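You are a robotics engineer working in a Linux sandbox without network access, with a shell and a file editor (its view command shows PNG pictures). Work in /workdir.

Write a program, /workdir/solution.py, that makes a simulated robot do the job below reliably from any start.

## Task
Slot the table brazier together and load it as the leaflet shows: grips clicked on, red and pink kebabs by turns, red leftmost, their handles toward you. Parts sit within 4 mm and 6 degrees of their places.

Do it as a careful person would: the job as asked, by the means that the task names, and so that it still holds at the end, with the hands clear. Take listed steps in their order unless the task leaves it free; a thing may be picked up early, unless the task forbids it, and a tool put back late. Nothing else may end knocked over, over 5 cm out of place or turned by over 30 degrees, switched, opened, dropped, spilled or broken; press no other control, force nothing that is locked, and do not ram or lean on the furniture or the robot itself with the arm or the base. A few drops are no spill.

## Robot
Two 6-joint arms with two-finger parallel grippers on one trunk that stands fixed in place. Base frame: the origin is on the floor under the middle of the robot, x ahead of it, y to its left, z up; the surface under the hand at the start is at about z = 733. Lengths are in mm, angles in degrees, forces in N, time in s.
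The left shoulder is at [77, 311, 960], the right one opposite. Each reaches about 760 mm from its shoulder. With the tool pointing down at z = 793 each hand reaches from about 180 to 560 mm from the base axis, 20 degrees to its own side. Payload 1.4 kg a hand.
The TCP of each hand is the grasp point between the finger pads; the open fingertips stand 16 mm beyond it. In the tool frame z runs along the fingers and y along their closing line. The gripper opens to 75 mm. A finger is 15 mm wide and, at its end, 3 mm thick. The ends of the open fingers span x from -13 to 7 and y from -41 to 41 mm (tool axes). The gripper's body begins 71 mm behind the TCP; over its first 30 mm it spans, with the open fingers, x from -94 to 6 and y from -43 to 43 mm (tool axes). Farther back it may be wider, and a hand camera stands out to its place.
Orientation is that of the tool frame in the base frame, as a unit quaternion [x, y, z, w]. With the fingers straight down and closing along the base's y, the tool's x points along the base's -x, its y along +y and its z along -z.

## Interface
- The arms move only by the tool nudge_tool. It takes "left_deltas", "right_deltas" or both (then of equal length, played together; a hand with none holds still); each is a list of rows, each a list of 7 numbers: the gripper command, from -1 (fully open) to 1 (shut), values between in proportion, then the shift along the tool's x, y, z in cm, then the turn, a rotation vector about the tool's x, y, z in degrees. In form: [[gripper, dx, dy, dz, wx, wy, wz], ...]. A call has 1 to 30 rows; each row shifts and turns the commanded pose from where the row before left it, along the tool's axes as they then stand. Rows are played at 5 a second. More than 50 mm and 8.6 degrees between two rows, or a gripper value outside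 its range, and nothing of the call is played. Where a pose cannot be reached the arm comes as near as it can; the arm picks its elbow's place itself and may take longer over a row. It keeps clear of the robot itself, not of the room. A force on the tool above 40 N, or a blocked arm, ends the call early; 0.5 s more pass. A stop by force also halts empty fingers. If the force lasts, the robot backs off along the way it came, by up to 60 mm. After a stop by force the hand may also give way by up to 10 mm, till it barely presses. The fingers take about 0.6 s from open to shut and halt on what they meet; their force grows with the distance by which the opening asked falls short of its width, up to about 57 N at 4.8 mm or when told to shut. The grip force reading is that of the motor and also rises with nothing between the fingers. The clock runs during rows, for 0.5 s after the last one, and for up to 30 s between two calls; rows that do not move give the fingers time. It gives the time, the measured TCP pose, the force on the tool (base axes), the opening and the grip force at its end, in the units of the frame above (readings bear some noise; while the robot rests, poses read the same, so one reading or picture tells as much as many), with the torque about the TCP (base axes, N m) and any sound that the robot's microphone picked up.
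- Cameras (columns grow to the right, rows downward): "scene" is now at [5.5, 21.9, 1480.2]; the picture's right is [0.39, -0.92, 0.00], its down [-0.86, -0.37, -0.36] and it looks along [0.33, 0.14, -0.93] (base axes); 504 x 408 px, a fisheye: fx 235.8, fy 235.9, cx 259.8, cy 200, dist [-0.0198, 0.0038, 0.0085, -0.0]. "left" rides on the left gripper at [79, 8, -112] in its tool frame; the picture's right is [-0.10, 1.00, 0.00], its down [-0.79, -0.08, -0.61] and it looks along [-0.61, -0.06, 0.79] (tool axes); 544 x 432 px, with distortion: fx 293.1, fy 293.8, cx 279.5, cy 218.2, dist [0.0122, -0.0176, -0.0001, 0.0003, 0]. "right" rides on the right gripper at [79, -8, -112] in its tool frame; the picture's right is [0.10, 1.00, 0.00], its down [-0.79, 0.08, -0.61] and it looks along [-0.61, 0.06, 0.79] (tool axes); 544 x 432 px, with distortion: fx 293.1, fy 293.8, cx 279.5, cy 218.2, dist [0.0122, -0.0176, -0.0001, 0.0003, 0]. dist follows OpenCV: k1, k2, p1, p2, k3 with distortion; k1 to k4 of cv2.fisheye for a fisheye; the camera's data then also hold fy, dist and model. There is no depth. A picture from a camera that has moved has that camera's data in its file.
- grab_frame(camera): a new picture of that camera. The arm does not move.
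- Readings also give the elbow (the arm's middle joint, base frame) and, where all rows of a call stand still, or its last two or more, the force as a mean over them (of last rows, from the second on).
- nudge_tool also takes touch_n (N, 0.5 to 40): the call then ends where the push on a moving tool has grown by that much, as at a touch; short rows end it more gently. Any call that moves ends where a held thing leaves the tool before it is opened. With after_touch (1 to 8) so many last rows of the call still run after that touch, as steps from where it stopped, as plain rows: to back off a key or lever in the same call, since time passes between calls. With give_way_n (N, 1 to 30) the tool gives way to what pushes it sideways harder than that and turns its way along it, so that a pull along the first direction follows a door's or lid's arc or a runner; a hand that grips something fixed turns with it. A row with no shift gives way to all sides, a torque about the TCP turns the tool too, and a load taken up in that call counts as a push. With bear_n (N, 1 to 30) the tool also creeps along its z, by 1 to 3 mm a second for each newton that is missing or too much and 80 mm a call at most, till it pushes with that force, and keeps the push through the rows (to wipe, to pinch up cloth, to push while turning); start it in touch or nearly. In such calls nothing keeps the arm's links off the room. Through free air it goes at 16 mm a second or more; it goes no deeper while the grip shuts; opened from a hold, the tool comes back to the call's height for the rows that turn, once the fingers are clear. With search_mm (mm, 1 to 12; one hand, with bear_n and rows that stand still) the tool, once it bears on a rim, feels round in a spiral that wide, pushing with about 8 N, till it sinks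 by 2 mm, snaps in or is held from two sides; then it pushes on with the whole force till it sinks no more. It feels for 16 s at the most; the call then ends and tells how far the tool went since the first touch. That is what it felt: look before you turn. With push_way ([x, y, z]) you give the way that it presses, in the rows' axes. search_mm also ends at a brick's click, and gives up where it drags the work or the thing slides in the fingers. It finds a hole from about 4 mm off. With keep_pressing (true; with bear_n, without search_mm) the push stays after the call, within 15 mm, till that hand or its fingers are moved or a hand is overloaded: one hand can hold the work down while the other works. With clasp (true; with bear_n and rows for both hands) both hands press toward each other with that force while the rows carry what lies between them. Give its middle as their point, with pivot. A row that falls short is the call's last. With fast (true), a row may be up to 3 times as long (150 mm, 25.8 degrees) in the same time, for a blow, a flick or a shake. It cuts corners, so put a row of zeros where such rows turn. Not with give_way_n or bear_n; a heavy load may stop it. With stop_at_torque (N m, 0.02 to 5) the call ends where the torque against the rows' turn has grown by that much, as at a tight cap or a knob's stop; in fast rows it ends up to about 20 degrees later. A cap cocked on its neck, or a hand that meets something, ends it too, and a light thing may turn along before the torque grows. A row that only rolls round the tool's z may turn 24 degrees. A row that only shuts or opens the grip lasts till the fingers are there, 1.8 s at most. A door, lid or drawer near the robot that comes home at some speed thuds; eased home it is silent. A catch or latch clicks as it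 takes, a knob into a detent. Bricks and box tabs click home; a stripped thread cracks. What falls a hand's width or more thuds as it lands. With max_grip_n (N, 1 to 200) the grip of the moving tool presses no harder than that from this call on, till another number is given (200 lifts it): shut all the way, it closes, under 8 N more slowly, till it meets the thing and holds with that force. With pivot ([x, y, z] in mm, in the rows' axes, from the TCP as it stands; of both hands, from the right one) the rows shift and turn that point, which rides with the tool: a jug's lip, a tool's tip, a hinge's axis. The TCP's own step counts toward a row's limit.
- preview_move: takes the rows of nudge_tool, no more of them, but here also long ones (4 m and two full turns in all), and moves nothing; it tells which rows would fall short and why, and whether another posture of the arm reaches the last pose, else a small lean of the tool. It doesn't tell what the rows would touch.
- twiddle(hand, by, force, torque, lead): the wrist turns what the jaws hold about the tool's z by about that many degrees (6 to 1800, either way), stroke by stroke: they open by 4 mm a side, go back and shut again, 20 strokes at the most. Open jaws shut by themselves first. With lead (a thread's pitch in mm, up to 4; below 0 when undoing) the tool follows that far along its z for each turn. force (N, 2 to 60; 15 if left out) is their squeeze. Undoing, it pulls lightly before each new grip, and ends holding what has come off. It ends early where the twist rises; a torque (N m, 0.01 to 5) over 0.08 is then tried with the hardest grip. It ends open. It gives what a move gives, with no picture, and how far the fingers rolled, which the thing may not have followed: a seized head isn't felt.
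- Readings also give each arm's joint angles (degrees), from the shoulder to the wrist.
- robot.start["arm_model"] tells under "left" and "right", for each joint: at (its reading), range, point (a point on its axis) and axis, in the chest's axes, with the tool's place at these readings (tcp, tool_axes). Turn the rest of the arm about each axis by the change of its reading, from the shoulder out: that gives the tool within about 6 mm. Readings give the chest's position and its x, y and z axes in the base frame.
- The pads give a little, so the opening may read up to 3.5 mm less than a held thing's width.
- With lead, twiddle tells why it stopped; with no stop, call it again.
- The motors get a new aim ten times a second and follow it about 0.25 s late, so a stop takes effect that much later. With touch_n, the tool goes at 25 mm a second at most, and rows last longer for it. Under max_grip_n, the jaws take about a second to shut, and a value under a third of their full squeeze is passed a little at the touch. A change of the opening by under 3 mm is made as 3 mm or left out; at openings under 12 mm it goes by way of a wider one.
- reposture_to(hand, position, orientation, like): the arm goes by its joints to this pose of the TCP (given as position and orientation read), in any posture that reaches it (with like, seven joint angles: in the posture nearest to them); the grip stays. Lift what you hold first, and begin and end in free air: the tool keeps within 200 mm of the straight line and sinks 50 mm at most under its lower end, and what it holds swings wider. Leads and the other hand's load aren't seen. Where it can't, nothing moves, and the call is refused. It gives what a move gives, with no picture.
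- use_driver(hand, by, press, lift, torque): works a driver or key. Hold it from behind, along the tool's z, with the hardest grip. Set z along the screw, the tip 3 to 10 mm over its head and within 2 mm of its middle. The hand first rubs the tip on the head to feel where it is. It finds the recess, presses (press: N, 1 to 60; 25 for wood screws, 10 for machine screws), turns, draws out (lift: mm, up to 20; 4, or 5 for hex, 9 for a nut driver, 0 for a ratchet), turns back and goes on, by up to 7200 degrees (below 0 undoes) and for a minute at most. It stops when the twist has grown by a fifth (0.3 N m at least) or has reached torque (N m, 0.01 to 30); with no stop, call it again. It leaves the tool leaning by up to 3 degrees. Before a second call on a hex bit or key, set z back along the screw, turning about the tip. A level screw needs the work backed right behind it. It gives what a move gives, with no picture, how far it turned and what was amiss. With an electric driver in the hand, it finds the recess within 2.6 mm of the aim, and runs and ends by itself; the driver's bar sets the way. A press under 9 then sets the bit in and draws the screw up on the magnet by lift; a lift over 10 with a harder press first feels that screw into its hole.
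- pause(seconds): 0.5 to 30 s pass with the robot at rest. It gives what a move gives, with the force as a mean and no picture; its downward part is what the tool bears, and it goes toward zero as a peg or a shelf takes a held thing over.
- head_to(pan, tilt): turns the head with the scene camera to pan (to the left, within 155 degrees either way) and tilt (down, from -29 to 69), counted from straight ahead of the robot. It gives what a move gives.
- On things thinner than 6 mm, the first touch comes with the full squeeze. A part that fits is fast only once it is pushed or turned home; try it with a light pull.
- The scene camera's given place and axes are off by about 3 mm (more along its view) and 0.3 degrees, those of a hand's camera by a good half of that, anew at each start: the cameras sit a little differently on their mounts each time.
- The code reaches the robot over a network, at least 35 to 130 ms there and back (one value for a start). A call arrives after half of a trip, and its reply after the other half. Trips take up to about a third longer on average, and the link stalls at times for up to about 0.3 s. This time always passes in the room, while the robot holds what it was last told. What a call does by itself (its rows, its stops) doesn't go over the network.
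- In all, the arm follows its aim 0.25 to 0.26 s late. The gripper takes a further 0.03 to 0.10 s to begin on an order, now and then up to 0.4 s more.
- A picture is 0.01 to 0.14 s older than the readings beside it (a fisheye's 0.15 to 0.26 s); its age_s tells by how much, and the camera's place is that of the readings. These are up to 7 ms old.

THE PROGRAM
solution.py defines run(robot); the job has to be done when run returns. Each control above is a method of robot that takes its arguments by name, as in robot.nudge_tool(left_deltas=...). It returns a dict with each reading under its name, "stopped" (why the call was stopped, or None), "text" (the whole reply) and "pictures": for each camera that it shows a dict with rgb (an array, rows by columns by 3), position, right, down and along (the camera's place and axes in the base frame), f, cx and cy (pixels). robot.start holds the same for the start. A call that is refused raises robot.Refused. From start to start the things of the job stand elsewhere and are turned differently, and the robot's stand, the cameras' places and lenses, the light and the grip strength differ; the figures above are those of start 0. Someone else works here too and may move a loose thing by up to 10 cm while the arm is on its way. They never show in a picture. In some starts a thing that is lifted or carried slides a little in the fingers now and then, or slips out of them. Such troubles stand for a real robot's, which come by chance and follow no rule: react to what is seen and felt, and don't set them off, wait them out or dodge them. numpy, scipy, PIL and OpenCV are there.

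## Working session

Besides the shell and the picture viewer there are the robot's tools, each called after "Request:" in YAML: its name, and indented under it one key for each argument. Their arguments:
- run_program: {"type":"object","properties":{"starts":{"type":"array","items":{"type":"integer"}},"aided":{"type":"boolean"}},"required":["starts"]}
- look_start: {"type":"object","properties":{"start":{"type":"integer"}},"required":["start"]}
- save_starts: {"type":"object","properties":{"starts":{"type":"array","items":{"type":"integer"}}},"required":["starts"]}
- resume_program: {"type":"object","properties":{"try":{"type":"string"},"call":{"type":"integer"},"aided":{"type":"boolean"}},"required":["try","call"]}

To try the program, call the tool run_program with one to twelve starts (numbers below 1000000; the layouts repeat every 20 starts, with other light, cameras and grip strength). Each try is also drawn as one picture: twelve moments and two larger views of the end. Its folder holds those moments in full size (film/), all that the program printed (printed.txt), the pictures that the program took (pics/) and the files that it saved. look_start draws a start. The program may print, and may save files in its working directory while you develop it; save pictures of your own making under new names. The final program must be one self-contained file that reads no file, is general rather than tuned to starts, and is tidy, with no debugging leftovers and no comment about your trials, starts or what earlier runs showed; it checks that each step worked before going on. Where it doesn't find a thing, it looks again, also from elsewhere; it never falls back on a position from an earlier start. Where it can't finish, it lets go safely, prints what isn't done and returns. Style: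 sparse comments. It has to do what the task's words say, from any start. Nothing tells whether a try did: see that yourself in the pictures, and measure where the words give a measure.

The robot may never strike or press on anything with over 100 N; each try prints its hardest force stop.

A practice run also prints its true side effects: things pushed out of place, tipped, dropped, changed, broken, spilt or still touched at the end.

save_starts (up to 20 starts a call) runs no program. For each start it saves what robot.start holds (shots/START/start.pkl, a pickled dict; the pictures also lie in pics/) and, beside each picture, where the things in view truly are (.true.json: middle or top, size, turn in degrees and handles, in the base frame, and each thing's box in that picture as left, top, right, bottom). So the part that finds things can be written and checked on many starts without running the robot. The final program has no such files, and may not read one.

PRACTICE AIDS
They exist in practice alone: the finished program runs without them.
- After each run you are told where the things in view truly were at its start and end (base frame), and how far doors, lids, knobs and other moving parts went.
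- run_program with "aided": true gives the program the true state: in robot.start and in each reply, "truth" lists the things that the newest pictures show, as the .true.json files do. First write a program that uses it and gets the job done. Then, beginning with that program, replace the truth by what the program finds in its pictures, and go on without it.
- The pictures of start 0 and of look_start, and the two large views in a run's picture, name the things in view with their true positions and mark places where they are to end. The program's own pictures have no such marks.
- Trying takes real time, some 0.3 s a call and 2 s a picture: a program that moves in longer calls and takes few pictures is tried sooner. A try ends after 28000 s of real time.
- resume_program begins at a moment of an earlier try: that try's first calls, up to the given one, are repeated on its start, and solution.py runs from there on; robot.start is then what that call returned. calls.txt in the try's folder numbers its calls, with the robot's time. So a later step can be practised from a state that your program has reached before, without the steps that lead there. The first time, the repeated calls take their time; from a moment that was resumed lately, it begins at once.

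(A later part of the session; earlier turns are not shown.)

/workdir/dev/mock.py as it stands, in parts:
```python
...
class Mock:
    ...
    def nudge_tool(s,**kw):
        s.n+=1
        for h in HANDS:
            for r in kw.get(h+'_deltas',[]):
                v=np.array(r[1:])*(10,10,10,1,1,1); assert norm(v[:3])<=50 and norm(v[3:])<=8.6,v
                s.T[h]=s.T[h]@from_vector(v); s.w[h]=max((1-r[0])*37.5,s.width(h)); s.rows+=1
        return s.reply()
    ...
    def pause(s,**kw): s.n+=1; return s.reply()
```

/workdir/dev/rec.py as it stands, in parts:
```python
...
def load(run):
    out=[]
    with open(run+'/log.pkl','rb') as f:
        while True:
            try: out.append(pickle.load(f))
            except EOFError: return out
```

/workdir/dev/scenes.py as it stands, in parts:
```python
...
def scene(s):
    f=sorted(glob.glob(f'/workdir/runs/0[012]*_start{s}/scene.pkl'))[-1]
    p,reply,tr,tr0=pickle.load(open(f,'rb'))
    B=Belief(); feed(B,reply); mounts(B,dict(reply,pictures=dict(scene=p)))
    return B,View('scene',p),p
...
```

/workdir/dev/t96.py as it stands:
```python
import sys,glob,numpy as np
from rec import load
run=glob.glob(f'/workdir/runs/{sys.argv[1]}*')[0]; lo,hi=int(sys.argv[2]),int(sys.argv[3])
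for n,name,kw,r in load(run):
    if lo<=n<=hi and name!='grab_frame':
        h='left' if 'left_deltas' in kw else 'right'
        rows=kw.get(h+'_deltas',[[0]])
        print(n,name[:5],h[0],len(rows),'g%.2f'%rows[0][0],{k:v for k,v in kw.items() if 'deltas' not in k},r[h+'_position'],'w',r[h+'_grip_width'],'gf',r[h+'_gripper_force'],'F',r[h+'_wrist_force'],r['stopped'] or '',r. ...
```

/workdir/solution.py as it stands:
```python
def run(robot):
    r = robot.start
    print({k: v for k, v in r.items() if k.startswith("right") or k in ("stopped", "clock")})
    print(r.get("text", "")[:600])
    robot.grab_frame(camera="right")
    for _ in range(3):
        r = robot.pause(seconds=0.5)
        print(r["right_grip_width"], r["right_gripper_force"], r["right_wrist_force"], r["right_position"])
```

View /workdir/v/o.png

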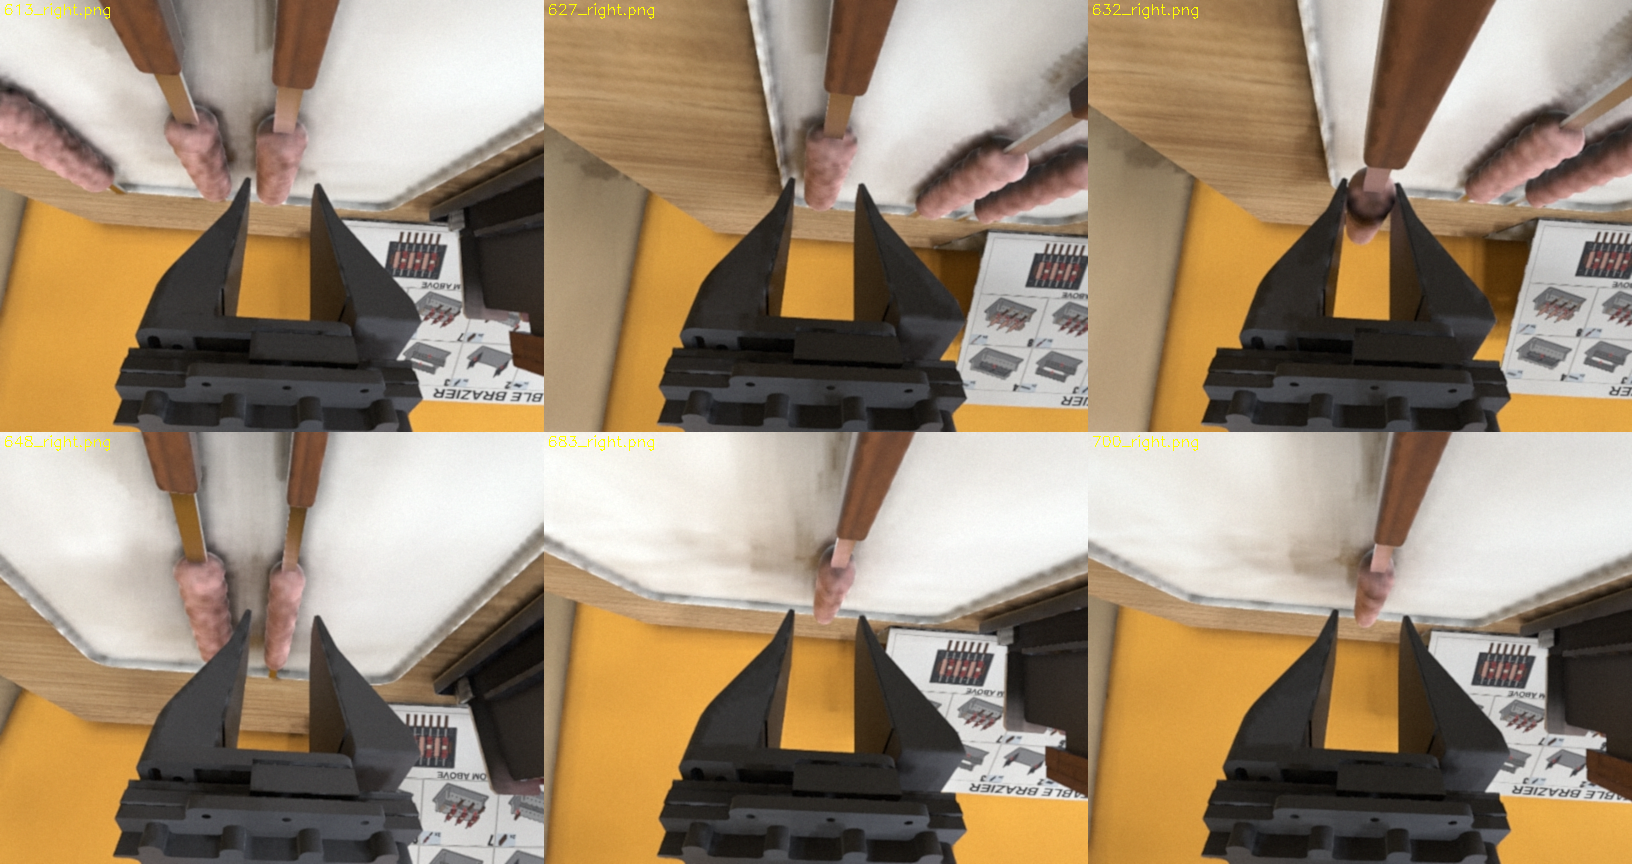

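Request:
resume_program:
  try: "089_start337"
  call: 567
  aided: true

```text
start 337: the program ran to its end; ended at 945 s after 4 calls; force stops 0; side effects: mangal minced broken; picture: runs/090_start337/film.png
truly, at the start (base frame, mm): brazier base middle [491.0, 90.0, 747.0], turned -86.0 degrees; brazier end plate middle [586.0, 415.0, 768.0], turned 89.0 degrees; notched side plate middle [390.0, 430.0, 776.0], turned -90.0 degrees; brazier end plate middle [666.0, 442.0, 744.0], turned -91.0 degrees; notched side plate middle [445.0, 430.0, 776.0], turned -90.0 degrees; coal grate middle [283.0, 458.0, 749.0], turned 71.0 degrees; charcoal briquette middle [303.0, 169.0, 749.0], turned 125.0 degrees; charcoal briquette middle [253.0, 55.0, 749.0], turned 5.0 degrees; lamb cube kebab middle [447.0, -130.0, 751.0], turned -90.0 degrees; minced kebab middle [447.0, -224.0, 751.0], turned -90.0 degrees; lamb cube kebab middle [447.0, -177.0, 751.0], turned -90.0 degrees; minced kebab middle [448.0, -365.0, 751.0], turned -90.0 degrees; lamb cube kebab middle [448.0, -318.0, 751.0], turned -90.0 degrees; minced kebab middle [448.0, -271.0, 751.0], turned -90.0 degrees; wooden carrying grip middle [240.0, -21.0, 739.0], turned 140.0 degrees; wooden carrying grip middle [241.0, -164.0, 739.0], turned 149.0 degrees
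truly, at the end (base frame, mm): brazier base middle [479.0, 89.0, 747.0], turned -86.0 degrees; brazier end plate middle [469.0, 211.0, 803.0], turned 4.0 degrees; notched side plate middle [413.0, 84.0, 809.0], turned 94.0 degrees; brazier end plate middle [487.0, -32.0, 804.0], turned -176.0 degrees; notched side plate middle [542.0, 94.0, 809.0], turned 94.0 degrees; coal grate middle [479.0, 90.0, 791.0], turned 94.0 degrees; charcoal briquette middle [473.0, 158.0, 795.0], turned 94.0 degrees; charcoal briquette middle [483.0, 22.0, 795.0], turned -86.0 degrees; lamb cube kebab middle [438.0, 182.0, 839.0], turned -85.0 degrees; minced kebab middle [448.0, -223.0, 751.0], turned -90.0 degrees; lamb cube kebab middle [448.0, 31.0, 839.0], turned -86.0 degrees; minced kebab middle [448.0, -365.0, 751.0], turned -90.0 degrees; lamb cube kebab middle [444.0, 105.0, 839.0], turned -86.0 degrees; minced kebab middle [448.0, -271.0, 751.0], turned -90.0 degrees; wooden carrying grip middle [487.0, -31.0, 863.0], turned 4.0 degrees; wooden carrying grip middle [469.0, 211.0, 863.0], turned -176.0 degrees
{'stopped': 'stopped in row 1 (right hand): the held thing left the tool; the commanded pose is now the measured one', 'clock': 942.2, 'right_position': [438.9, -225.5, 750.9], 'right_orientation': [0.0, 0.946, -0.002, 0.324], 'right_wrist_force': [1.0, 0.7, 1.7], 'right_mean force': [-1.59, 0.29, 2.47], 'right_torque': [0.02, 0.08, -0.02], 'right_grip_width': 23.0, 'right_gripper_force': 0.1, 'right_joint angles': [13.5, 30.1, 0.0, 134.4, -21.6, 98.3, 10.6], 'right_elbow': [208.0, -264.0, 1187.9], "right joints allow a turn about the tool's z of": [110.0, -130.0]}
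clock: 942.2
left_position: [139.7, 417.1, 1003.1]
left_orientation: [-0.47, 0.881, 0.027, 0.055]
left_wrist_force: [1.1, 0.5, 1.0]
left_mean force: [0.71, 0.78, 0.51]
left_torque: [-0.04, 0.0, -0.03]
left_grip_width: 32.0
left_gripper_force: 0.0
left_joint angles: [-56.0, -25.1, 0.0, 117.9, 80.1, 89.8, 0.2]
left_elbow: [9.1, 224.0, 1199.0]
right_position: [438.9, -225.5, 750.9]
right_orientation: [0.0, 0.946, -0.002, 0.324]
right_wrist_force: [1.0, 0.7, 1.7]
right_mean force: [-1.59, 0.29, 2.47]
right_torque: [0.02, 0.08, -0.02]
right_grip_width: 23.0
right_gripper_force: 0.1
right_joint angl
22.7 0.0 [-0.8, -0.2, 0.2] [439.2, -225.3, 751.2]
22.7 0.1 [-0.5, -0.7, 1.4] [439.2, -225.3, 751.2]
22.7 0.1 [0.0, -0.6, 0.5] [439.2, -225.3, 751.2]
```

```bash
cd /workdir/dev; cat rec.py | head -60; cat > t110.py <<'EOF'
import sys,glob,numpy as np
from rec import load
for run in sorted(glob.glob(f'/workdir/runs/{sys.argv[1]}*')):
    try: L=list(load(run))
    except Exception as e: continue
    out=[]
    for i,(n,name,kw,r) in enumerate(L):
        for h in ('left','right'):
            rows=kw.get(h+'_deltas')
            if rows and 'max_grip_n' in kw and abs(rows[0][0]-(1-22.8/37.5))<1e-3:
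                seq=[(x[3][h+'_grip_width'],x[3][h+'_gripper_force']) for x in L[i:i+8] if x[1]=='nudge_tool']
                out.append('%d: '%n+' '.join('%.1f/%.1f'%s for s in seq[:5]))
    print(run.split('/')[-1]); print('  '+'\n  '.join(out))
EOF
python3 t110.py 088; ls /workdir/runs | tail -60 | tr '\n' ' '
```

```text
import pickle,copy,os,time
class Recorder:
    "wraps the robot; logs calls and replies"
    def __init__(s,robot):
        s.r=robot; s.start=robot.start; s.Refused=robot.Refused; s.n=0; s.npic=0; s.f=open('log.pkl','ab'); s.truth=robot.start.get('truth')
        s.dump('start',{},robot.start)
    def dump(s,name,kw,r):
        r=dict(r); r['pictures']={c:{k:v for k,v in p.items() if k!='rgb'} for c,p in (r.get('pictures') or {}).items()}
        pickle.dump((s.n,name,kw,r),s.f); s.f.flush()
    def __getattr__(s,name):
        f=getattr(s.r,name)
        def g(**kw):
            s.n+=1; r=f(**kw); s.dump(name,kw,r)
            if r.get('truth') is not None: s.truth=r['truth']
            return r
        return g
def load(run):
    out=[]
    with open(run+'/log.pkl','rb') as f:
        while True:
            try: out.append(pickle.load(f))
            except EOFError: return out
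088_start432
  604: 21.8/7.2 21.8/7.6 21.8/7.7 21.8/6.9 21.8/7.2
  630: 20.5/8.9 22.4/0.0 22.4/0.0 22.4/0.1 22.4/0.0
  652: 22.1/4.4 22.1/4.0 22.1/3.8 22.1/4.1 22.1/4.4
  676: 21.8/3.9 21.8/3.8 21.8/4.0 21.8/4.0 21.8/4.3
088_start433
  443: 23.6/3.9 23.6/3.6 23.6/4.3 23.6/3.1 23.6/4.3
  467: 23.2/4.1 23.2/3.9 23.2/4.1 23.2/4.4 23.2/4.2
  489: 22.5/5.9 22.5/5.9 22.5/5.6 22.5/6.1 22.5/5.7
088_start434
  451: 22.6/6.6 22.6/5.6 22.6/5.1 22.6/5.5 22.6/5.7
  475: 23.2/4.2 23.2/3.9 23.2/3.9 23.2/3.8 23.2/4.1
  501: 23.2/4.5 23.2/4.7 23.2/3.8 23.2/4.7 23.2/3.9
088_start435
  521: 23.4/3.3 23.4/3.7 23.4/3.9 23.4/3.1 23.4/3.3
  545: 23.1/4.4 23.1/4.0 23.1/4.2 23.1/3.7 23.1/4.1
  569: 22.5/5.2 22.5/5.3 22.5/5.8 22.5/6.0 22.5/5.3
088_start436
  517: 21.8/5.8 21.8/6.3 21.8/5.8 21.8/6.0 21.8/5.8
  541: 23.4/4.2 23.4/4.1 23.4/4.1 23.4/4.0 23.4/3.7
  564: 23.0/4.6 23.0/4.4 23.0/4.0 23.0/4.2 23.0/4.7
088_start437
  534: 21.8/7.3 21.8/7.5 21.8/7.1 21.8/6.9 21.8/6.8
  557: 21.6/7.1 21.6/7.1 21.6/6.3 21.6/6.8 21.6/6.8
  580: 23.5/4.3 23.5/5.1 23.5/4.6 23.5/4.4 23.5/4.6
088_start438
  546: 22.6/6.8 22.6/6.4 22.6/6.9 22.6/6.7 22.6/6.8
  571: 23.7/4.5 23.7/4.4 23.7/4.8 23.7/4.7 23.7/4.6
  596: 23.3/4.8 23.3/5.0 23.3/5.0 23.3/5.0 23.3/4.3
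088_start439
  497: 23.8/3.9 23.8/3.8 23.8/4.1 23.8/4.4 23.8/4.4
  519: 23.6/3.8 23.6/4.3 23.6/4.8 23.6/4.2 23.6/4.7
  542: 23.6/5.1 23.6/4.3 23.6/5.1 23.6/5.1 23.6/5.0
088_start440
  486: 23.2/3.8 23.2/3.3 23.2/3.5 23.2/3.2 23.2/3.5
  511: 22.3/6.2 22.3/4.9 22.3/5.6 22.3/6.0 22.3/5.8
  534: 21.7/6.1 21.7/6.1 21.7/6.5 21.7/6.3 21.7/6.2
088_start441
  553: 21.9/7.0 21.9/6.9 21.9/6.5 21.9/6.7 21.9/7.3
  576: 21.8/6.7 21.8/7.0 21.9/7.6 21.9/7.1 21.9/6.8
  602: 21.8/6.1 21.8/6.5 21.8/6.0 21.8/5.7 21.8/6.4
088_start448
  524: 23.6/4.5 23.6/4.2 23.6/3.7 23.6/3.9 23.6/4.5
  549: 23.6/4.3 23.6/4.3 23.6/4.4 23.6/4.4 23.6/4.1
  573: 23.6/4.5 23.6/4.6 23.6/4.3 23.6/5.2 23.6/4.5
088_start449
  655: 23.7/3.1 23.7/3.4 23.7/3.7 23.5/3.8 23.5/4.2
  678: 23.5/4.2 23.5/4.8 23.5/4.0 23.5/4.0 23.5/4.3
  703: 23.3/4.3 23.3/4.3 23.3/4.5 23.3/3.8 23.3/4.3
075_start330 076_start330 077_start330 078_start401 078_start402 078_start405 078_start410 078_start412 078_start413 078_start414 078_start415 078_start416 078_start417 078_start418 078_start419 079_start417 080_start417 081_start417 082_start402 083_start402 084_start420 084_start421 084_start422 084_start423 084_start424 084_start425 084_start426 084_start427 084_start428 084_start429 084_start430 084_start431 085_start422 086_start425 087_start425 088_start432 088_start433 088_start434 088_start435 088_start436 088_start437 088_start438 088_start439 088_start440 088_start441 088_start448 088_start449 089_start332 089_start333 089_start334 089_start335 089_start336 089_start337 089_start338 089_start339 089_start340 089_start341 089_start342 089_start343 090_start337 
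```

```bash
cd /workdir; for r in 086_start425 087_start425; do echo == $r; head -40 runs/$r/solution.py; head -40 runs/$r/printed.txt; done; cd dev; python3 t96.py 088_start432 628 634
```

```text
== 086_start425
import sys,os; sys.path[:0]=['/workdir/src','/workdir/dev']
import traceback
from j_job import *
from hook import *
notes(); watch(Watcher)
RESUME=('084_start425',226)
STEPS=999
DROPS={}
TOPPLE={}
OFFSET=dict(grate=(0,2.5,0))
UNTIL=99
class Dev(Job):
    steps=0; doom=None; tested=set(); dice=np.random.default_rng(int(os.getcwd().split('start')[-1])+1000*int(os.getcwd().split('/')[-1][:3]))
    def step(s):
        checkpoint(s,' '.join(map(short,list(s.placed)[-1:]))+f" clock {s.reply['clock']:.0f} "+(errs(s.belief,s.robot.truth) if s.robot.truth else ''))
        Dev.steps+=1
        if Dev.steps>STEPS or len(s.placed)>=UNTIL: raise KeyboardInterrupt
        return Job.step(s)
    def seize(s,hand,name,g):
        Dev.doom=None; Job.seize(s,hand,name,g)
        if name not in Dev.tested and Dev.dice.random()<DROPS.get(KINDS[name],0):
            Dev.doom=30. if Dev.dice.random()<0.3 else Dev.dice.uniform(80,380)
        Dev.tested.add(name)
    def carry_on(s,hand,name,due):
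        if KINDS[name] in TOPPLE and s.belief.things[name].parent:
            ang=TOPPLE.pop(KINDS[name]); B=s.belief; sh=B.shape(name); local=inv(B.relative(name,hand)[0])
            x,y,a=Dev.dice.uniform((230,-150,0),(560,520,360),(8000,3)).T
            rest=shift(x,y)@turn('z',a); P=shift(z=45 if 'kebab' in name else 8)@grounded(sh,rest@turn('x',ang))
            room=floor_room(B,set(B.things)-{name},grounded(sh,rest@turn('x',90)),sh.skin)
            ok=np.argsort(-room*((B.solve(hand,P@local)[1]>5)&(B.solve(hand,shift(z=90)@P@local)[1]>5)))[:200]
            k=next(k for k in ok if clearance(B,hand,P[k]@local)>1)
            s.go(hand,shift(z=60)@P[k]@local); s.glide(hand,P[k]@local); log('    TOPPLE',to_vector(P[k]))
            s.jaws(hand,70); s.glide(hand,shift(z=80)@B.pose(hand)); s.jaws(hand,0,6); raise Setback('toppled')
        return Job.carry_on(s,hand,name,due)
    def put(s,hand,name,place):
        if 'all' in OFFSET and 'kebab' in name and (name,) not in Dev.tested:
            Dev.tested.add((name,)); OFFSET[KINDS[name]]=(Dev.dice.uniform(3,OFFSET['all'])*Dev.dice.choice((-1,1)),0,0); log('    by',OFFSET[KINDS[name]])
        if KINDS[name] not in OFFSET: return Job.put(s,hand,name,place)
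        p=copy.copy(place); p.pose=place.pose@shift(*OFFSET.pop(KINDS[name])); log('    OFFSET',name)
        Job.put(s,hand,name,p); s.placed[name]=place
measure failed AssertionError()
== 087_start425
import sys,os; sys.path[:0]=['/workdir/src','/workdir/dev']
import traceback
from j_job import *
from hook import *
notes(); watch(Watcher)
RESUME=('084_start425',215)
STEPS=999
DROPS={}
TOPPLE={}
OFFSET=dict(grate=(0,2.5,0))
UNTIL=99
class Dev(Job):
    steps=0; doom=None; tested=set(); dice=np.random.default_rng(int(os.getcwd().split('start')[-1])+1000*int(os.getcwd().split('/')[-1][:3]))
    def step(s):
        checkpoint(s,' '.join(map(short,list(s.placed)[-1:]))+f" clock {s.reply['clock']:.0f} "+(errs(s.belief,s.robot.truth) if s.robot.truth else ''))
        Dev.steps+=1
        if Dev.steps>STEPS or len(s.placed)>=UNTIL: raise KeyboardInterrupt
        return Job.step(s)
    def seize(s,hand,name,g):
        Dev.doom=None; Job.seize(s,hand,name,g)
        if name not in Dev.tested and Dev.dice.random()<DROPS.get(KINDS[name],0):
            Dev.doom=30. if Dev.dice.random()<0.3 else Dev.dice.uniform(80,380)
        Dev.tested.add(name)
    def carry_on(s,hand,name,due):
        if KINDS[name] in TOPPLE and s.belief.things[name].parent:
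            ang=TOPPLE.pop(KINDS[name]); B=s.belief; sh=B.shape(name); local=inv(B.relative(name,hand)[0])
            x,y,a=Dev.dice.uniform((230,-150,0),(560,520,360),(8000,3)).T
            rest=shift(x,y)@turn('z',a); P=shift(z=45 if 'kebab' in name else 8)@grounded(sh,rest@turn('x',ang))
            room=floor_room(B,set(B.things)-{name},grounded(sh,rest@turn('x',90)),sh.skin)
            ok=np.argsort(-room*((B.solve(hand,P@local)[1]>5)&(B.solve(hand,shift(z=90)@P@local)[1]>5)))[:200]
            k=next(k for k in ok if clearance(B,hand,P[k]@local)>1)
            s.go(hand,shift(z=60)@P[k]@local); s.glide(hand,P[k]@local); log('    TOPPLE',to_vector(P[k]))
            s.jaws(hand,70); s.glide(hand,shift(z=80)@B.pose(hand)); s.jaws(hand,0,6); raise Setback('toppled')
        return Job.carry_on(s,hand,name,due)
    def put(s,hand,name,place):
        if 'all' in OFFSET and 'kebab' in name and (name,) not in Dev.tested:
            Dev.tested.add((name,)); OFFSET[KINDS[name]]=(Dev.dice.uniform(3,OFFSET['all'])*Dev.dice.choice((-1,1)),0,0); log('    by',OFFSET[KINDS[name]])
        if KINDS[name] not in OFFSET: return Job.put(s,hand,name,place)
        p=copy.copy(place); p.pose=place.pose@shift(*OFFSET.pop(KINDS[name])); log('    OFFSET',name)
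        Job.put(s,hand,name,p); s.placed[name]=place
the brazier is assembled and loaded
MEASURED worst 2.4 mm (red), 1 deg
tilt 0
628 nudge r 2 g0.15 {} [458.6, -371.0, 773.5] w 31.7 gf 0.0 F [-4.1, 0.4, 2.1]  
629 nudge r 3 g0.15 {} [463.8, -371.5, 763.1] w 31.7 gf 0.1 F [-4.2, 0.5, 1.5]  
630 nudge r 1 g0.39 {'max_grip_n': np.float64(200.0)} [464.5, -371.3, 763.1] w 20.5 gf 8.9 F [-3.5, 0.4, -0.1]  
631 nudge r 8 g0.39 {} [467.4, -370.3, 805.3] w 22.4 gf 0.0 F [0.3, 0.5, -1.8]  
632 nudge r 3 g0.39 {} [468.6, -370.5, 805.9] w 22.4 gf 0.0 F [-2.9, 0.2, -1.0]  
633 nudge r 9 g0.39 {} [469.9, -370.6, 857.2] w 22.4 gf 0.1 F [0.7, -0.5, -2.4]  
634 nudge r 12 g0.39 {} [166.0, -394.4, 1002.9] w 22.4 gf 0.0 F [1.0, -0.6, 1.9]  
```

```bash
cd /workdir; cat > solution.py <<'EOF'
import numpy as np
def run(robot):
    def rows(ws, **kw):
        r = robot.nudge_tool(right_deltas=[[1 - w / 37.5, 0, 0, 0, 0, 0, 0] for w in ws], **kw)
        return "%.1f/%.1f%s" % (r["right_grip_width"], r["right_gripper_force"], "!" if r["stopped"] else ""), r["clock"]
    tests = dict(
        fine=lambda: rows(np.linspace(32, 22.8, 13)[1:]),
        three=lambda: rows([29, 25.9, 22.8]),
        two=lambda: (rows([26]), rows([22.8]))[1],
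        fine23_4=lambda: rows(np.linspace(32, 23.4, 13)[1:]),
        two23_4=lambda: (rows([26.6]), rows([23.4]))[1],
        one24=lambda: rows([24]),
        one23_4=lambda: rows([23.4]),
        lim=lambda: rows([22.8], max_grip_n=6),
    )
    for k, f in tests.items():
        out = []
        for _ in range(8):
            _, t0 = rows([32], max_grip_n=200)
            s, t1 = f()
            out.append(s)
        print(k, " ".join(out), round(t1 - t0, 1))
    rows([32], max_grip_n=200)
EOF
```

```text
(no output)
```

Request:
resume_program:
  try: "089_start337"
  call: 566

```text
start 337: the program ran to its end; ended at 1116 s after 145 calls; force stops 0; side effects: mangal minced broken; picture: runs/091_start337/film.png
truly, at the start (base frame, mm): brazier base middle [491.0, 90.0, 747.0], turned -86.0 degrees; brazier end plate middle [586.0, 415.0, 768.0], turned 89.0 degrees; notched side plate middle [390.0, 430.0, 776.0], turned -90.0 degrees; brazier end plate middle [666.0, 442.0, 744.0], turned -91.0 degrees; notched side plate middle [445.0, 430.0, 776.0], turned -90.0 degrees; coal grate middle [283.0, 458.0, 749.0], turned 71.0 degrees; charcoal briquette middle [303.0, 169.0, 749.0], turned 125.0 degrees; charcoal briquette middle [253.0, 55.0, 749.0], turned 5.0 degrees; lamb cube kebab middle [447.0, -130.0, 751.0], turned -90.0 degrees; minced kebab middle [447.0, -224.0, 751.0], turned -90.0 degrees; lamb cube kebab middle [447.0, -177.0, 751.0], turned -90.0 degrees; minced kebab middle [448.0, -365.0, 751.0], turned -90.0 degrees; lamb cube kebab middle [448.0, -318.0, 751.0], turned -90.0 degrees; minced kebab middle [448.0, -271.0, 751.0], turned -90.0 degrees; wooden carrying grip middle [240.0, -21.0, 739.0], turned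 140.0 degrees; wooden carrying grip middle [241.0, -164.0, 739.0], turned 149.0 degrees
truly, at the end (base frame, mm): brazier base middle [479.0, 89.0, 747.0], turned -86.0 degrees; brazier end plate middle [469.0, 211.0, 803.0], turned 4.0 degrees; notched side plate middle [413.0, 84.0, 809.0], turned 94.0 degrees; brazier end plate middle [487.0, -32.0, 804.0], turned -176.0 degrees; notched side plate middle [542.0, 94.0, 809.0], turned 94.0 degrees; coal grate middle [479.0, 90.0, 791.0], turned 94.0 degrees; charcoal briquette middle [473.0, 158.0, 795.0], turned 94.0 degrees; charcoal briquette middle [483.0, 22.0, 795.0], turned -86.0 degrees; lamb cube kebab middle [438.0, 182.0, 839.0], turned -85.0 degrees; minced kebab middle [448.0, -224.0, 751.0], turned -90.0 degrees; lamb cube kebab middle [448.0, 31.0, 839.0], turned -86.0 degrees; minced kebab middle [448.0, -365.0, 751.0], turned -90.0 degrees; lamb cube kebab middle [444.0, 105.0, 839.0], turned -86.0 degrees; minced kebab middle [448.0, -271.0, 751.0], turned -90.0 degrees; wooden carrying grip middle [487.0, -31.0, 863.0], turned 4.0 degrees; wooden carrying grip middle [469.0, 211.0, 863.0], turned -176.0 degrees
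fine 22.7/2.1 22.7/1.4 22.7/0.4 22.7/0.1 22.7/0.1 22.7/0.0 22.7/0.1 22.7/0.1 3.5
three 22.7/0.2 23.0/0.0 23.0/0.2 23.0/0.1 22.7/0.0 22.7/0.1 22.7/0.1 22.7/0.0 1.1
two 22.7/0.0 22.7/0.1 22.7/0.0 22.7/0.1 22.7/0.0 22.7/0.0 22.7/0.0 22.7/0.0 1.7
fine23_4 22.7/0.0 22.7/0.1 23.0/0.1 23.0/0.0 23.0/0.2 23.0/0.1 23.0/0.0 23.0/0.1 3.0
two23_4 23.8/0.1 23.8/0.1 23.8/0.0 23.8/0.0 23.8/0.0 23.8/0.1 23.8/0.1 23.8/0.0 2.2
one24 23.8/0.1 23.8/0.1 23.8/0.0 23.8/0.0 23.8/0.0 23.8/0.1 23.8/0.0 23.8/0.1 0.9
one23_4 23.8/0.1 23.8/0.1 23.8/0.2 23.8/0.0 23.8/0.1 23.8/0.0 23.8/0.0 23.8/0.1 1.0
lim 22.0/1.5 23.0/0.0 22.3/0.8 22.3/0.5 23.4/0.0 23.4/0.1 22.3/1.1 22.7/0.7 1.1
```

```bash
cd /workdir; cat > solution.py <<'EOF'
import numpy as np
def run(robot):
    def rows(ws, **kw):
        r = robot.nudge_tool(right_deltas=[[1 - w / 37.5, 0, 0, 0, 0, 0, 0] for w in ws], **kw)
        return "%.1f/%.1f%s" % (r["right_grip_width"], r["right_gripper_force"], "!" if r["stopped"] else ""), r["clock"]
    robot.grab_frame(camera="right")
    for w in (26, 25.5, 25, 24.6, 24.3, 24, 23.7, 23.4, 23.1, 22.8):
      for k, f in dict(two=lambda: (rows([w+3.2]), rows([w]))[1], one=lambda: rows([w])).items():
        out = []
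        for _ in range(4):
            _, t0 = rows([33], max_grip_n=200)
            s, t1 = f()
            out.append(s)
        print(w, k, " ".join(out), round(t1 - t0, 1))
    robot.grab_frame(camera="right")
    rows([32], max_grip_n=200)
EOF
```

```text
(no output)
```

Request:
resume_program:
  try: "089_start337"
  call: 566

```text
start 337: the program ran to its end; ended at 1141 s after 203 calls; force stops 0; side effects: mangal minced broken; picture: runs/092_start337/film.png
truly, at the start (base frame, mm): brazier base middle [491.0, 90.0, 747.0], turned -86.0 degrees; brazier end plate middle [586.0, 415.0, 768.0], turned 89.0 degrees; notched side plate middle [390.0, 430.0, 776.0], turned -90.0 degrees; brazier end plate middle [666.0, 442.0, 744.0], turned -91.0 degrees; notched side plate middle [445.0, 430.0, 776.0], turned -90.0 degrees; coal grate middle [283.0, 458.0, 749.0], turned 71.0 degrees; charcoal briquette middle [303.0, 169.0, 749.0], turned 125.0 degrees; charcoal briquette middle [253.0, 55.0, 749.0], turned 5.0 degrees; lamb cube kebab middle [447.0, -130.0, 751.0], turned -90.0 degrees; minced kebab middle [447.0, -224.0, 751.0], turned -90.0 degrees; lamb cube kebab middle [447.0, -177.0, 751.0], turned -90.0 degrees; minced kebab middle [448.0, -365.0, 751.0], turned -90.0 degrees; lamb cube kebab middle [448.0, -318.0, 751.0], turned -90.0 degrees; minced kebab middle [448.0, -271.0, 751.0], turned -90.0 degrees; wooden carrying grip middle [240.0, -21.0, 739.0], turned 140.0 degrees; wooden carrying grip middle [241.0, -164.0, 739.0], turned 149.0 degrees
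truly, at the end (base frame, mm): brazier base middle [479.0, 89.0, 747.0], turned -86.0 degrees; brazier end plate middle [469.0, 211.0, 803.0], turned 4.0 degrees; notched side plate middle [413.0, 84.0, 809.0], turned 94.0 degrees; brazier end plate middle [487.0, -32.0, 804.0], turned -176.0 degrees; notched side plate middle [542.0, 94.0, 809.0], turned 94.0 degrees; coal grate middle [479.0, 90.0, 791.0], turned 94.0 degrees; charcoal briquette middle [473.0, 158.0, 795.0], turned 94.0 degrees; charcoal briquette middle [483.0, 22.0, 795.0], turned -86.0 degrees; lamb cube kebab middle [438.0, 182.0, 839.0], turned -85.0 degrees; minced kebab middle [448.0, -224.0, 751.0], turned -89.0 degrees; lamb cube kebab middle [448.0, 31.0, 839.0], turned -86.0 degrees; minced kebab middle [448.0, -365.0, 751.0], turned -90.0 degrees; lamb cube kebab middle [444.0, 105.0, 839.0], turned -86.0 degrees; minced kebab middle [448.0, -271.0, 751.0], turned -90.0 degrees; wooden carrying grip middle [487.0, -31.0, 863.0], turned 4.0 degrees; wooden carrying grip middle [469.0, 211.0, 863.0], turned -176.0 degrees
26 two 26.3/1.7 24.5/3.1 24.5/2.0 25.9/1.4 2.0
26 one 26.3/0.6 26.3/0.0 26.3/0.1 26.3/0.1 1.0
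25.5 two 25.6/0.0 25.6/0.1 25.6/0.1 25.6/0.1 2.2
25.5 one 25.6/0.1 25.6/0.0 25.6/0.0 25.6/0.1 1.0
25 two 25.6/0.0 25.6/0.1 25.6/0.1 25.6/0.1 2.2
25 one 25.6/0.2 25.6/0.1 25.6/0.1 25.6/0.2 1.0
24.6 two 24.5/0.0 24.5/0.0 24.5/0.1 24.5/0.1 2.2
24.6 one 24.5/0.1 24.5/0.2 24.5/0.0 24.5/0.1 0.9
24.3 two 24.5/0.1 24.5/0.0 24.5/0.1 24.5/0.2 2.2
24.3 one 24.5/0.0 24.5/0.0 24.5/0.2 24.5/0.0 1.0
24 two 24.5/0.0 24.5/0.1 24.5/0.1 24.5/0.0 2.2
24 one 24.5/0.1 24.5/0.1 24.5/0.0 24.5/0.1 1.0
23.7 two 23.4/0.0 23.4/0.1 23.4/0.1 23.4/0.1 1.7
23.7 one 23.4/0.0 23.4/0.1 23.4/0.1 23.4/0.1 0.7
23.4 two 23.4/0.0 23.4/0.0 23.4/0.1 23.4/0.0 2.1
23.4 one 23.4/0.0 23.4/0.0 23.4/0.0 23.4/0.1 1.0
23.1 two 23.4/0.1 23.4/0.1 23.4/0.1 23.4/0.2 2.2
23.1 one 23.4/0.5 23.4/0.0 23.4/0.0 23.4/0.2 1.1
22.8 two 22.3/0.6 22.7/0.1 22.7/0.2 22.7/1.4 1.7
22.8 one 23.0/0.2 23.0/0.6 23.0/0.2 23.0/0.3 5.6
```

```bash
cd /workdir; grep -n -A8 "kebab" src/b_shapes.py | head -50; python3 - <<'EOF'
import glob,cv2,numpy as np
sel=[p for p in sorted(glob.glob('runs/092_start337/pics/*right.png'))+sorted(glob.glob('runs/090_start337/pics/*right.png'))]
print(sel)
ims=[]
for p in sel:
    im=cv2.resize(cv2.imread(p)[100:330,170:400],None,fx=2,fy=2); cv2.putText(im,p[5:],(3,14),0,0.5,(0,255,255),1); ims.append(im)
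cv2.imwrite('v/o.png',np.hstack(ims))
EOF
cat > solution.py <<'EOF'
import numpy as np
def run(robot):
    def say(r): return "%.1f/%.1f%s" % (r["right_grip_width"], r["right_gripper_force"], "!" if r["stopped"] else "")
    def rows(ws, **kw):
        return say(robot.nudge_tool(right_deltas=[[1 - w / 37.5, 0, 0, 0, 0, 0, 0] for w in ws], **kw))
    print(say(robot.start))
    for k in range(6):
        out=[rows([26])]
        out+=[say(robot.pause(seconds=0.5)) for _ in range(3)]
        r=robot.grab_frame(camera="right")
        print(out, [(t['middle'],t['size']) for t in r['truth'] if 'minced' in t['name']][:1])
        rows([33])
EOF
```

```text
191:def kebab_shape(meat, roll=np.eye(4)):
192-    s = Shape()
193-    s.slack = 0.55
194-    s.prism(rounded(7.3, 6.1, 2.5, 3), (-159.3, -96), BROWN, roll @ LENGTHWISE, solid=True, face=0, creases=False)
195-    for a, b in ((-96, -48), (48, 89.5)):
196-        s.prism([(a, -4.6), (b, -4.6), (b, 4.6), (a, 4.6)], (-1, 1), ANY, roll, solid=True)
197-    s.slack = 1.3
198-    s.lathe(MEAT[meat], meat)
199-    return s.finish()
--
233:              briquette=briquette_shape(), grip=grip_shape(), red_kebab=kebab_shape(RED), pink_kebab=kebab_shape(PINK),
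234-              tray=tray_shape(), rack=rack_shape(), leaflet=leaflet_shape())
235-# A skewer that has fallen may lie with its blade on edge.
236:ON_EDGE = dict(red_kebab=kebab_shape(RED, UPRIGHT), pink_kebab=kebab_shape(PINK, UPRIGHT))
237-
238-# Corners of the finger on the +y side, with its pad at y = 0.
239-FINGER_OUTER = np.array([[6.4, 2.2, 16], [6.2, 6.9, -9.7], [7.3, 18.5, -41.5], [7.8, 22.1, -51.7]])
240-FINGER_BACK = np.array([[-5.2, 0, 15.8], [-17.6, 0, 1.6], [-33.4, 1.2, -14.5]])
241-
242-
243-@functools.lru_cache(maxsize=200)
244-def hand_shape(hand, opening):
['runs/092_start337/pics/619_right.png', 'runs/092_start337/pics/823_right.png', 'runs/090_start337/pics/619_right.png']
```

View /workdir/v/o.png

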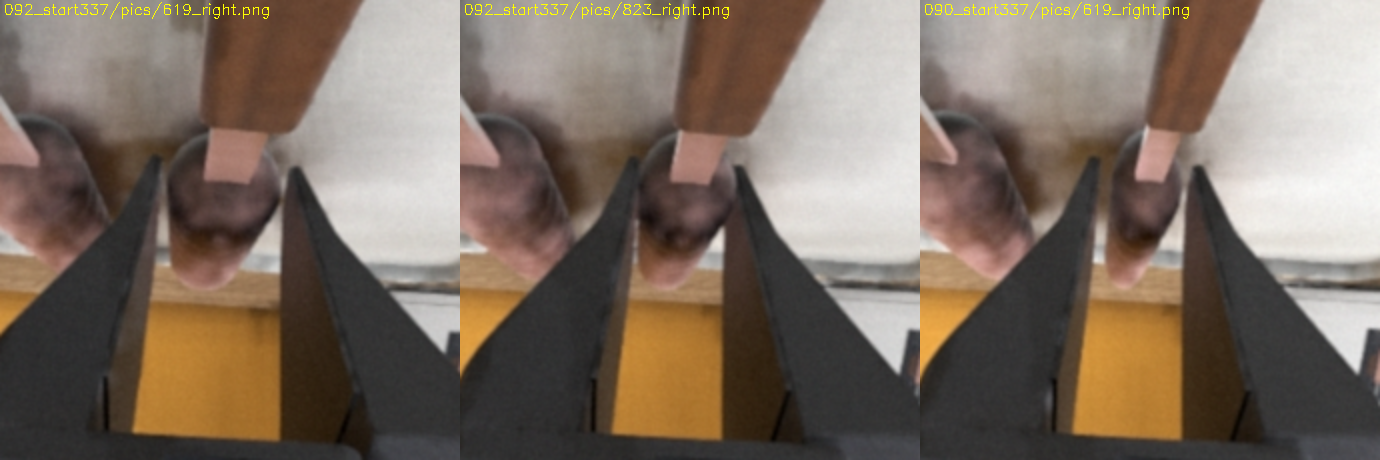

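```bash
cd /workdir; python3 -c "
import json;d=json.load(open(__import__('glob').glob('shots/*/pics/*scene.true.json')[0]));print(str(d)[:600])"
```

```text
{'time_s': 0.0, 'things': [{'name': 'brazier base', 'centre': [513.0, 92.0, 747.0], 'size': [300.0, 205.0, 29.0], 'yaw': -85.0, 'tilt': 0, 'foot_top_z': [733.0, 762.0], 'box': [267, 193, 355, 265]}, {'name': 'brazier end plate', 'centre': [550.0, 430.0, 801.0], 'size': [180.0, 32.0, 125.0], 'yaw': -90.0, 'tilt': 0, 'foot_top_z': [739.0, 864.0], 'box': [224, 163, 262, 194]}, {'name': 'notched side plate', 'centre': [440.0, 430.0, 776.0], 'size': [280.0, 3.0, 75.0], 'yaw': -90.0, 'tilt': 0, 'foot_top_z': [739.0, 814.0], 'box': [200, 178, 260, 218]}, {'name': 'brazier end plate', 'centre': [753.0
```

```bash
cd /workdir; cat > solution.py <<'EOF'
import numpy as np
def run(robot):
    def say(r): return "%.1f/%.1f%s" % (r["right_grip_width"], r["right_gripper_force"], "!" if r["stopped"] else "")
    def size(r): return [t['size'] for t in r['truth'] if 'minced' in t['name'] and abs(t['centre'][1]+224)<15]
    def rows(ws, **kw):
        r=robot.nudge_tool(right_deltas=[[1 - w / 37.5, 0, 0, 0, 0, 0, 0] for w in ws], **kw)
        return say(r), r['clock']
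    print(say(robot.start), size(robot.grab_frame(camera="right")))
    for name,seq,kw in [('one26',[26],{})]*3+[('one25',[25],{})]*3+[('lim3_23',[22.8],dict(max_grip_n=3))]*3+[('two26',[29.2,26],{})]*4:
        t0=rows([33],max_grip_n=200)[1]
        out=[rows([w],**kw) for w in seq]
        out=[(a,round(b-t0,1)) for a,b in out]+[say(robot.pause(seconds=0.5)) for _ in range(2)]
        print(name, out, size(robot.grab_frame(camera="right")))
    rows([33])
EOF
```

```text
(no output)
```

Request:
resume_program:
  try: "089_start337"
  call: 566
  aided: true

```text
start 337: the program ran to its end; ended at 1000 s after 71 calls; force stops 0; side effects: mangal minced broken; picture: runs/093_start337/film.png
truly, at the start (base frame, mm): brazier base middle [491.0, 90.0, 747.0], turned -86.0 degrees; brazier end plate middle [586.0, 415.0, 768.0], turned 89.0 degrees; notched side plate middle [390.0, 430.0, 776.0], turned -90.0 degrees; brazier end plate middle [666.0, 442.0, 744.0], turned -91.0 degrees; notched side plate middle [445.0, 430.0, 776.0], turned -90.0 degrees; coal grate middle [283.0, 458.0, 749.0], turned 71.0 degrees; charcoal briquette middle [303.0, 169.0, 749.0], turned 125.0 degrees; charcoal briquette middle [253.0, 55.0, 749.0], turned 5.0 degrees; lamb cube kebab middle [447.0, -130.0, 751.0], turned -90.0 degrees; minced kebab middle [447.0, -224.0, 751.0], turned -90.0 degrees; lamb cube kebab middle [447.0, -177.0, 751.0], turned -90.0 degrees; minced kebab middle [448.0, -365.0, 751.0], turned -90.0 degrees; lamb cube kebab middle [448.0, -318.0, 751.0], turned -90.0 degrees; minced kebab middle [448.0, -271.0, 751.0], turned -90.0 degrees; wooden carrying grip middle [240.0, -21.0, 739.0], turned 140.0 degrees; wooden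 carrying grip middle [241.0, -164.0, 739.0], turned 149.0 degrees
truly, at the end (base frame, mm): brazier base middle [479.0, 89.0, 747.0], turned -86.0 degrees; brazier end plate middle [469.0, 211.0, 803.0], turned 4.0 degrees; notched side plate middle [413.0, 84.0, 809.0], turned 94.0 degrees; brazier end plate middle [487.0, -32.0, 804.0], turned -176.0 degrees; notched side plate middle [542.0, 94.0, 809.0], turned 94.0 degrees; coal grate middle [479.0, 90.0, 791.0], turned 94.0 degrees; charcoal briquette middle [473.0, 158.0, 795.0], turned 94.0 degrees; charcoal briquette middle [483.0, 22.0, 795.0], turned -86.0 degrees; lamb cube kebab middle [438.0, 182.0, 839.0], turned -85.0 degrees; minced kebab middle [448.0, -223.0, 751.0], turned -90.0 degrees; lamb cube kebab middle [448.0, 31.0, 839.0], turned -86.0 degrees; minced kebab middle [448.0, -365.0, 751.0], turned -90.0 degrees; lamb cube kebab middle [444.0, 105.0, 839.0], turned -86.0 degrees; minced kebab middle [448.0, -271.0, 751.0], turned -90.0 degrees; wooden carrying grip middle [487.0, -31.0, 863.0], turned 4.0 degrees; wooden carrying grip middle [469.0, 211.0, 863.0], turned -176.0 degrees
32.0/0.1 [[28.0, 250.0, 28.0]]
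one26 [('26.3/2.2', 0.9), '26.3/2.7', '26.3/1.7'] [[28.0, 250.0, 28.0]]
one26 [('24.5/3.0', 1.2), '24.5/3.0', '24.5/2.8'] [[28.0, 250.0, 28.0]]
one26 [('24.5/2.9', 1.1), '24.5/2.9', '24.5/2.7'] [[28.0, 250.0, 28.0]]
one25 [('23.8/4.0', 0.8), '23.8/4.1', '23.8/4.1'] [[28.0, 250.0, 28.0]]
one25 [('24.8/2.4', 0.9), '24.8/2.1', '24.8/2.5'] [[28.0, 250.0, 28.0]]
one25 [('25.2/1.5', 1.0), '25.2/1.7', '25.2/1.6'] [[28.0, 250.0, 28.0]]
lim3_23 [('24.1/3.9', 1.1), '24.1/3.1', '24.1/3.7'] [[28.0, 250.0, 28.0]]
lim3_23 [('23.8/3.3', 1.4), '23.8/4.0', '23.8/3.2'] [[28.0, 250.0, 28.0]]
lim3_23 [('23.8/3.5', 1.1), '23.8/3.7', '23.8/3.6'] [[28.0, 250.0, 28.0]]
two26 [('28.8/0.1', 0.8), ('25.9/1.8', 2.1), '25.9/1.1', '25.9/1.3'] [[28.0, 250.0, 28.0]]
two26 [('29.2/0.1', 0.7), ('26.3/1.6', 2.0), '26.3/0.6', '26.3/0.6'] [[28.0, 250.0, 28.0]]
two26 [('29.2/0.0', 1.3), ('26.3/0.1', 2.6), '26.3/0.1', '26.3/0.2'] [[28.0, 250.0, 28.0]]
two26 [('29.5/0.1', 0.9), ('26.3/0.0', 2.2), '26.3/0.0', '26.3/0.1'] [[28.0, 250.0, 28.0]]
```

```bash
cd /workdir; for r in 075_start330 076_start330 077_start330 079_start417 080_start417 081_start417 082_start402 083_start402 085_start422; do echo == $r $(wc -l < runs/$r/solution.py); if ! grep -q RESUME runs/$r/solution.py; then cat runs/$r/solution.py; cut -c1-330 runs/$r/printed.txt | head -30; fi; done
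```

```text
== 075_start330 5
def run(robot):
    r=robot.grab_frame(camera="scene")
    for t in r.get("truth",[]):
        if any(k in str(t) for k in ("plate","base")): print({k:v for k,v in t.items() if k not in ("box",)})
    print(r["left_position"], r["left_orientation"], r["left_wrist_force"])
{'name': 'brazier base', 'centre': [462.0, 93.0, 747.0], 'size': [300.0, 205.0, 29.0], 'yaw': -87.0, 'tilt': 0, 'foot_top_z': [733.0, 762.0]}
{'name': 'brazier end plate', 'centre': [456.0, 214.0, 804.0], 'size': [180.0, 32.0, 125.0], 'yaw': -177.0, 'tilt': 0, 'foot_top_z': [741.0, 866.0]}
{'name': 'notched side plate', 'centre': [397.0, 89.0, 881.0], 'size': [280.0, 3.0, 75.0], 'yaw': 93.0, 'tilt': 1, 'foot_top_z': [843.0, 920.0]}
{'name': 'brazier end plate', 'centre': [472.0, -39.0, 804.0], 'size': [180.0, 32.0, 125.0], 'yaw': 3.0, 'tilt': 0, 'foot_top_z': [741.0, 866.0]}
{'name': 'notched side plate', 'centre': [445.0, 430.0, 776.0], 'size': [280.0, 3.0, 75.0], 'yaw': -90.0, 'tilt': 0, 'foot_top_z': [739.0, 814.0]}
Traceback (most recent call last):
  File "solution.py", line 5, in run
    print(r["left_position"], r["left_orientation"], r["left_wrist_force"])
          ~^^^^^^^^^^^^^^^^^
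KeyError: 'left_position'
== 076_start330 59
== 077_start330 7
def run(robot):
    r=robot.start
    print(r.get("left_position"), r.get("left_wrist_force"))
    r=robot.grab_frame(camera="scene")
    for t in r.get("truth",[]):
        if "end plate" in t["name"]: print(t["centre"],t["yaw"],t["tilt"])
    robot.grab_frame(camera="right")
[430.4, -33.1, 849.9] [4.9, -5.2, -5.1]
[456.0, 214.0, 804.0] -177.0 0
[467.0, -33.0, 827.0] 3.0 0
== 079_start417 65
== 080_start417 65
== 081_start417 68
== 082_start402 65
== 083_start402 65
== 085_start422 20
import sys,os; sys.path[:0]=['/workdir/src','/workdir/dev']
from j_job import *
from hook import *
notes(); watch(Watcher)
class Dev(Job):
    def close_on(s,hand,name,g):
        B=s.belief; T=B.pose(hand)
        def st(): return f"w{s.reply[hand+'_grip_width']} f{s.reply[hand+'_gripper_force']}"
        for ask,force in ((24,4),(23.5,4),(23.5,200),(23,4),(23,200),(22.5,4),(22,4),(21.5,4),(21.5,4),(21.5,4),(21.5,3),(0,3),(21.5,200),(0,4)):
            t=s.reply['clock']; s.jaws(hand,ask,force); a=st(); t=s.reply['clock']-t
            s.glide(hand,shift(z=8)@T,50,contact=True); b=st()
            s.take(s.robot.pause(seconds=2)); c=st()
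            s.glide(hand,T,50,contact=True)
            s.jaws(hand,32,4)
            print(ask,force,round(t,2),a,'|',b,'|',c,'|',st())
        raise KeyboardInterrupt
def run(robot):
    R=Dev(Recorder(robot)); restore(R,'084_start422',385)
    try: R.work()
    except KeyboardInterrupt: pass
24 4 1.0 w23.2 f5.1 | w22.9 f4.3 | w22.9 f4.7 | w31.9 f0.1
23.5 4 1.8 w23.2 f4.7 | w23.2 f4.2 | w23.2 f4.4 | w32.2 f0.0
23.5 200 1.0 w23.8 f3.3 | w23.8 f3.1 | w23.8 f3.3 | w31.6 f0.1
23 4 1.3 w23.5 f3.6 | w23.5 f3.5 | w23.5 f3.1 | w31.6 f0.1
23 200 1.0 w23.2 f4.4 | w23.2 f4.5 | w23.2 f4.7 | w32.2 f0.0
22.5 4 1.2 w23.2 f3.9 | w23.2 f4.7 | w23.2 f3.9 | w32.2 f0.1
22 4 1.2 w24.1 f2.7 | w24.1 f3.5 | w24.1 f3.0 | w31.9 f0.0
21.5 4 1.2 w22.3 f6.5 | w22.3 f6.4 | w22.3 f6.7 | w32.2 f0.1
21.5 4 1.2 w23.2 f3.5 | w23.2 f4.0 | w23.2 f3.6 | w32.2 f0.0
21.5 4 1.1 w23.8 f2.7 | w23.8 f2.5 | w23.8 f2.9 | w31.9 f0.0
21.5 3 1.2 w22.3 f6.4 | w22.3 f6.1 | w22.3 f6.3 | w32.2 f0.1
0 3 1.2 w23.2 f4.0 | w23.2 f4.1 | w23.2 f3.7 | w32.2 f0.0
21.5 200 0.9 w22.3 f6.1 | w22.3 f6.5 | w22.3 f6.3 | w32.2 f0.0
0 4 1.2 w23.2 f3.4 | w23.2 f3.6 | w23.2 f4.2 | w32.2 f0.0
```

```bash
cd /workdir; cat > dev/probe_close.py <<'EOF'
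import numpy as np
from collections import Counter
TESTS=[(22.8,3,150)]
def run(robot):
    def rows(w, f):
        r=robot.nudge_tool(right_deltas=[[1 - w / 37.5, 0, 0, 0, 0, 0, 0]], max_grip_n=f)
        return r["right_grip_width"], r["right_gripper_force"], r['clock'], bool(r['stopped'])
    for w,f,n in TESTS:
        out=[]
        for k in range(n):
            t0=rows(32,f)[2]
            a,b,t,s=rows(w,f); out.append((a,b,t-t0,s))
            if s or a+b/1.5<25: print('DAMAGE',k,np.round(out[-4:],1).tolist()); break
        o=np.array(out)
        print(w,f,len(o),sorted(Counter(o[:,0].tolist()).items()),'F',o[:,1].min(),o[:,1].max(),'t',o[:,2].min().round(1),o[:,2].max().round(1),'contact',[round(x.mean(),1) for x in np.array_split(o[:,0]+o[:,1]/1.5,min(5,len(o)))],flush=True)
        if len(o)<n: break
    rows(32,4)
EOF
cp dev/probe_close.py solution.py
```

```text
(no output)
```

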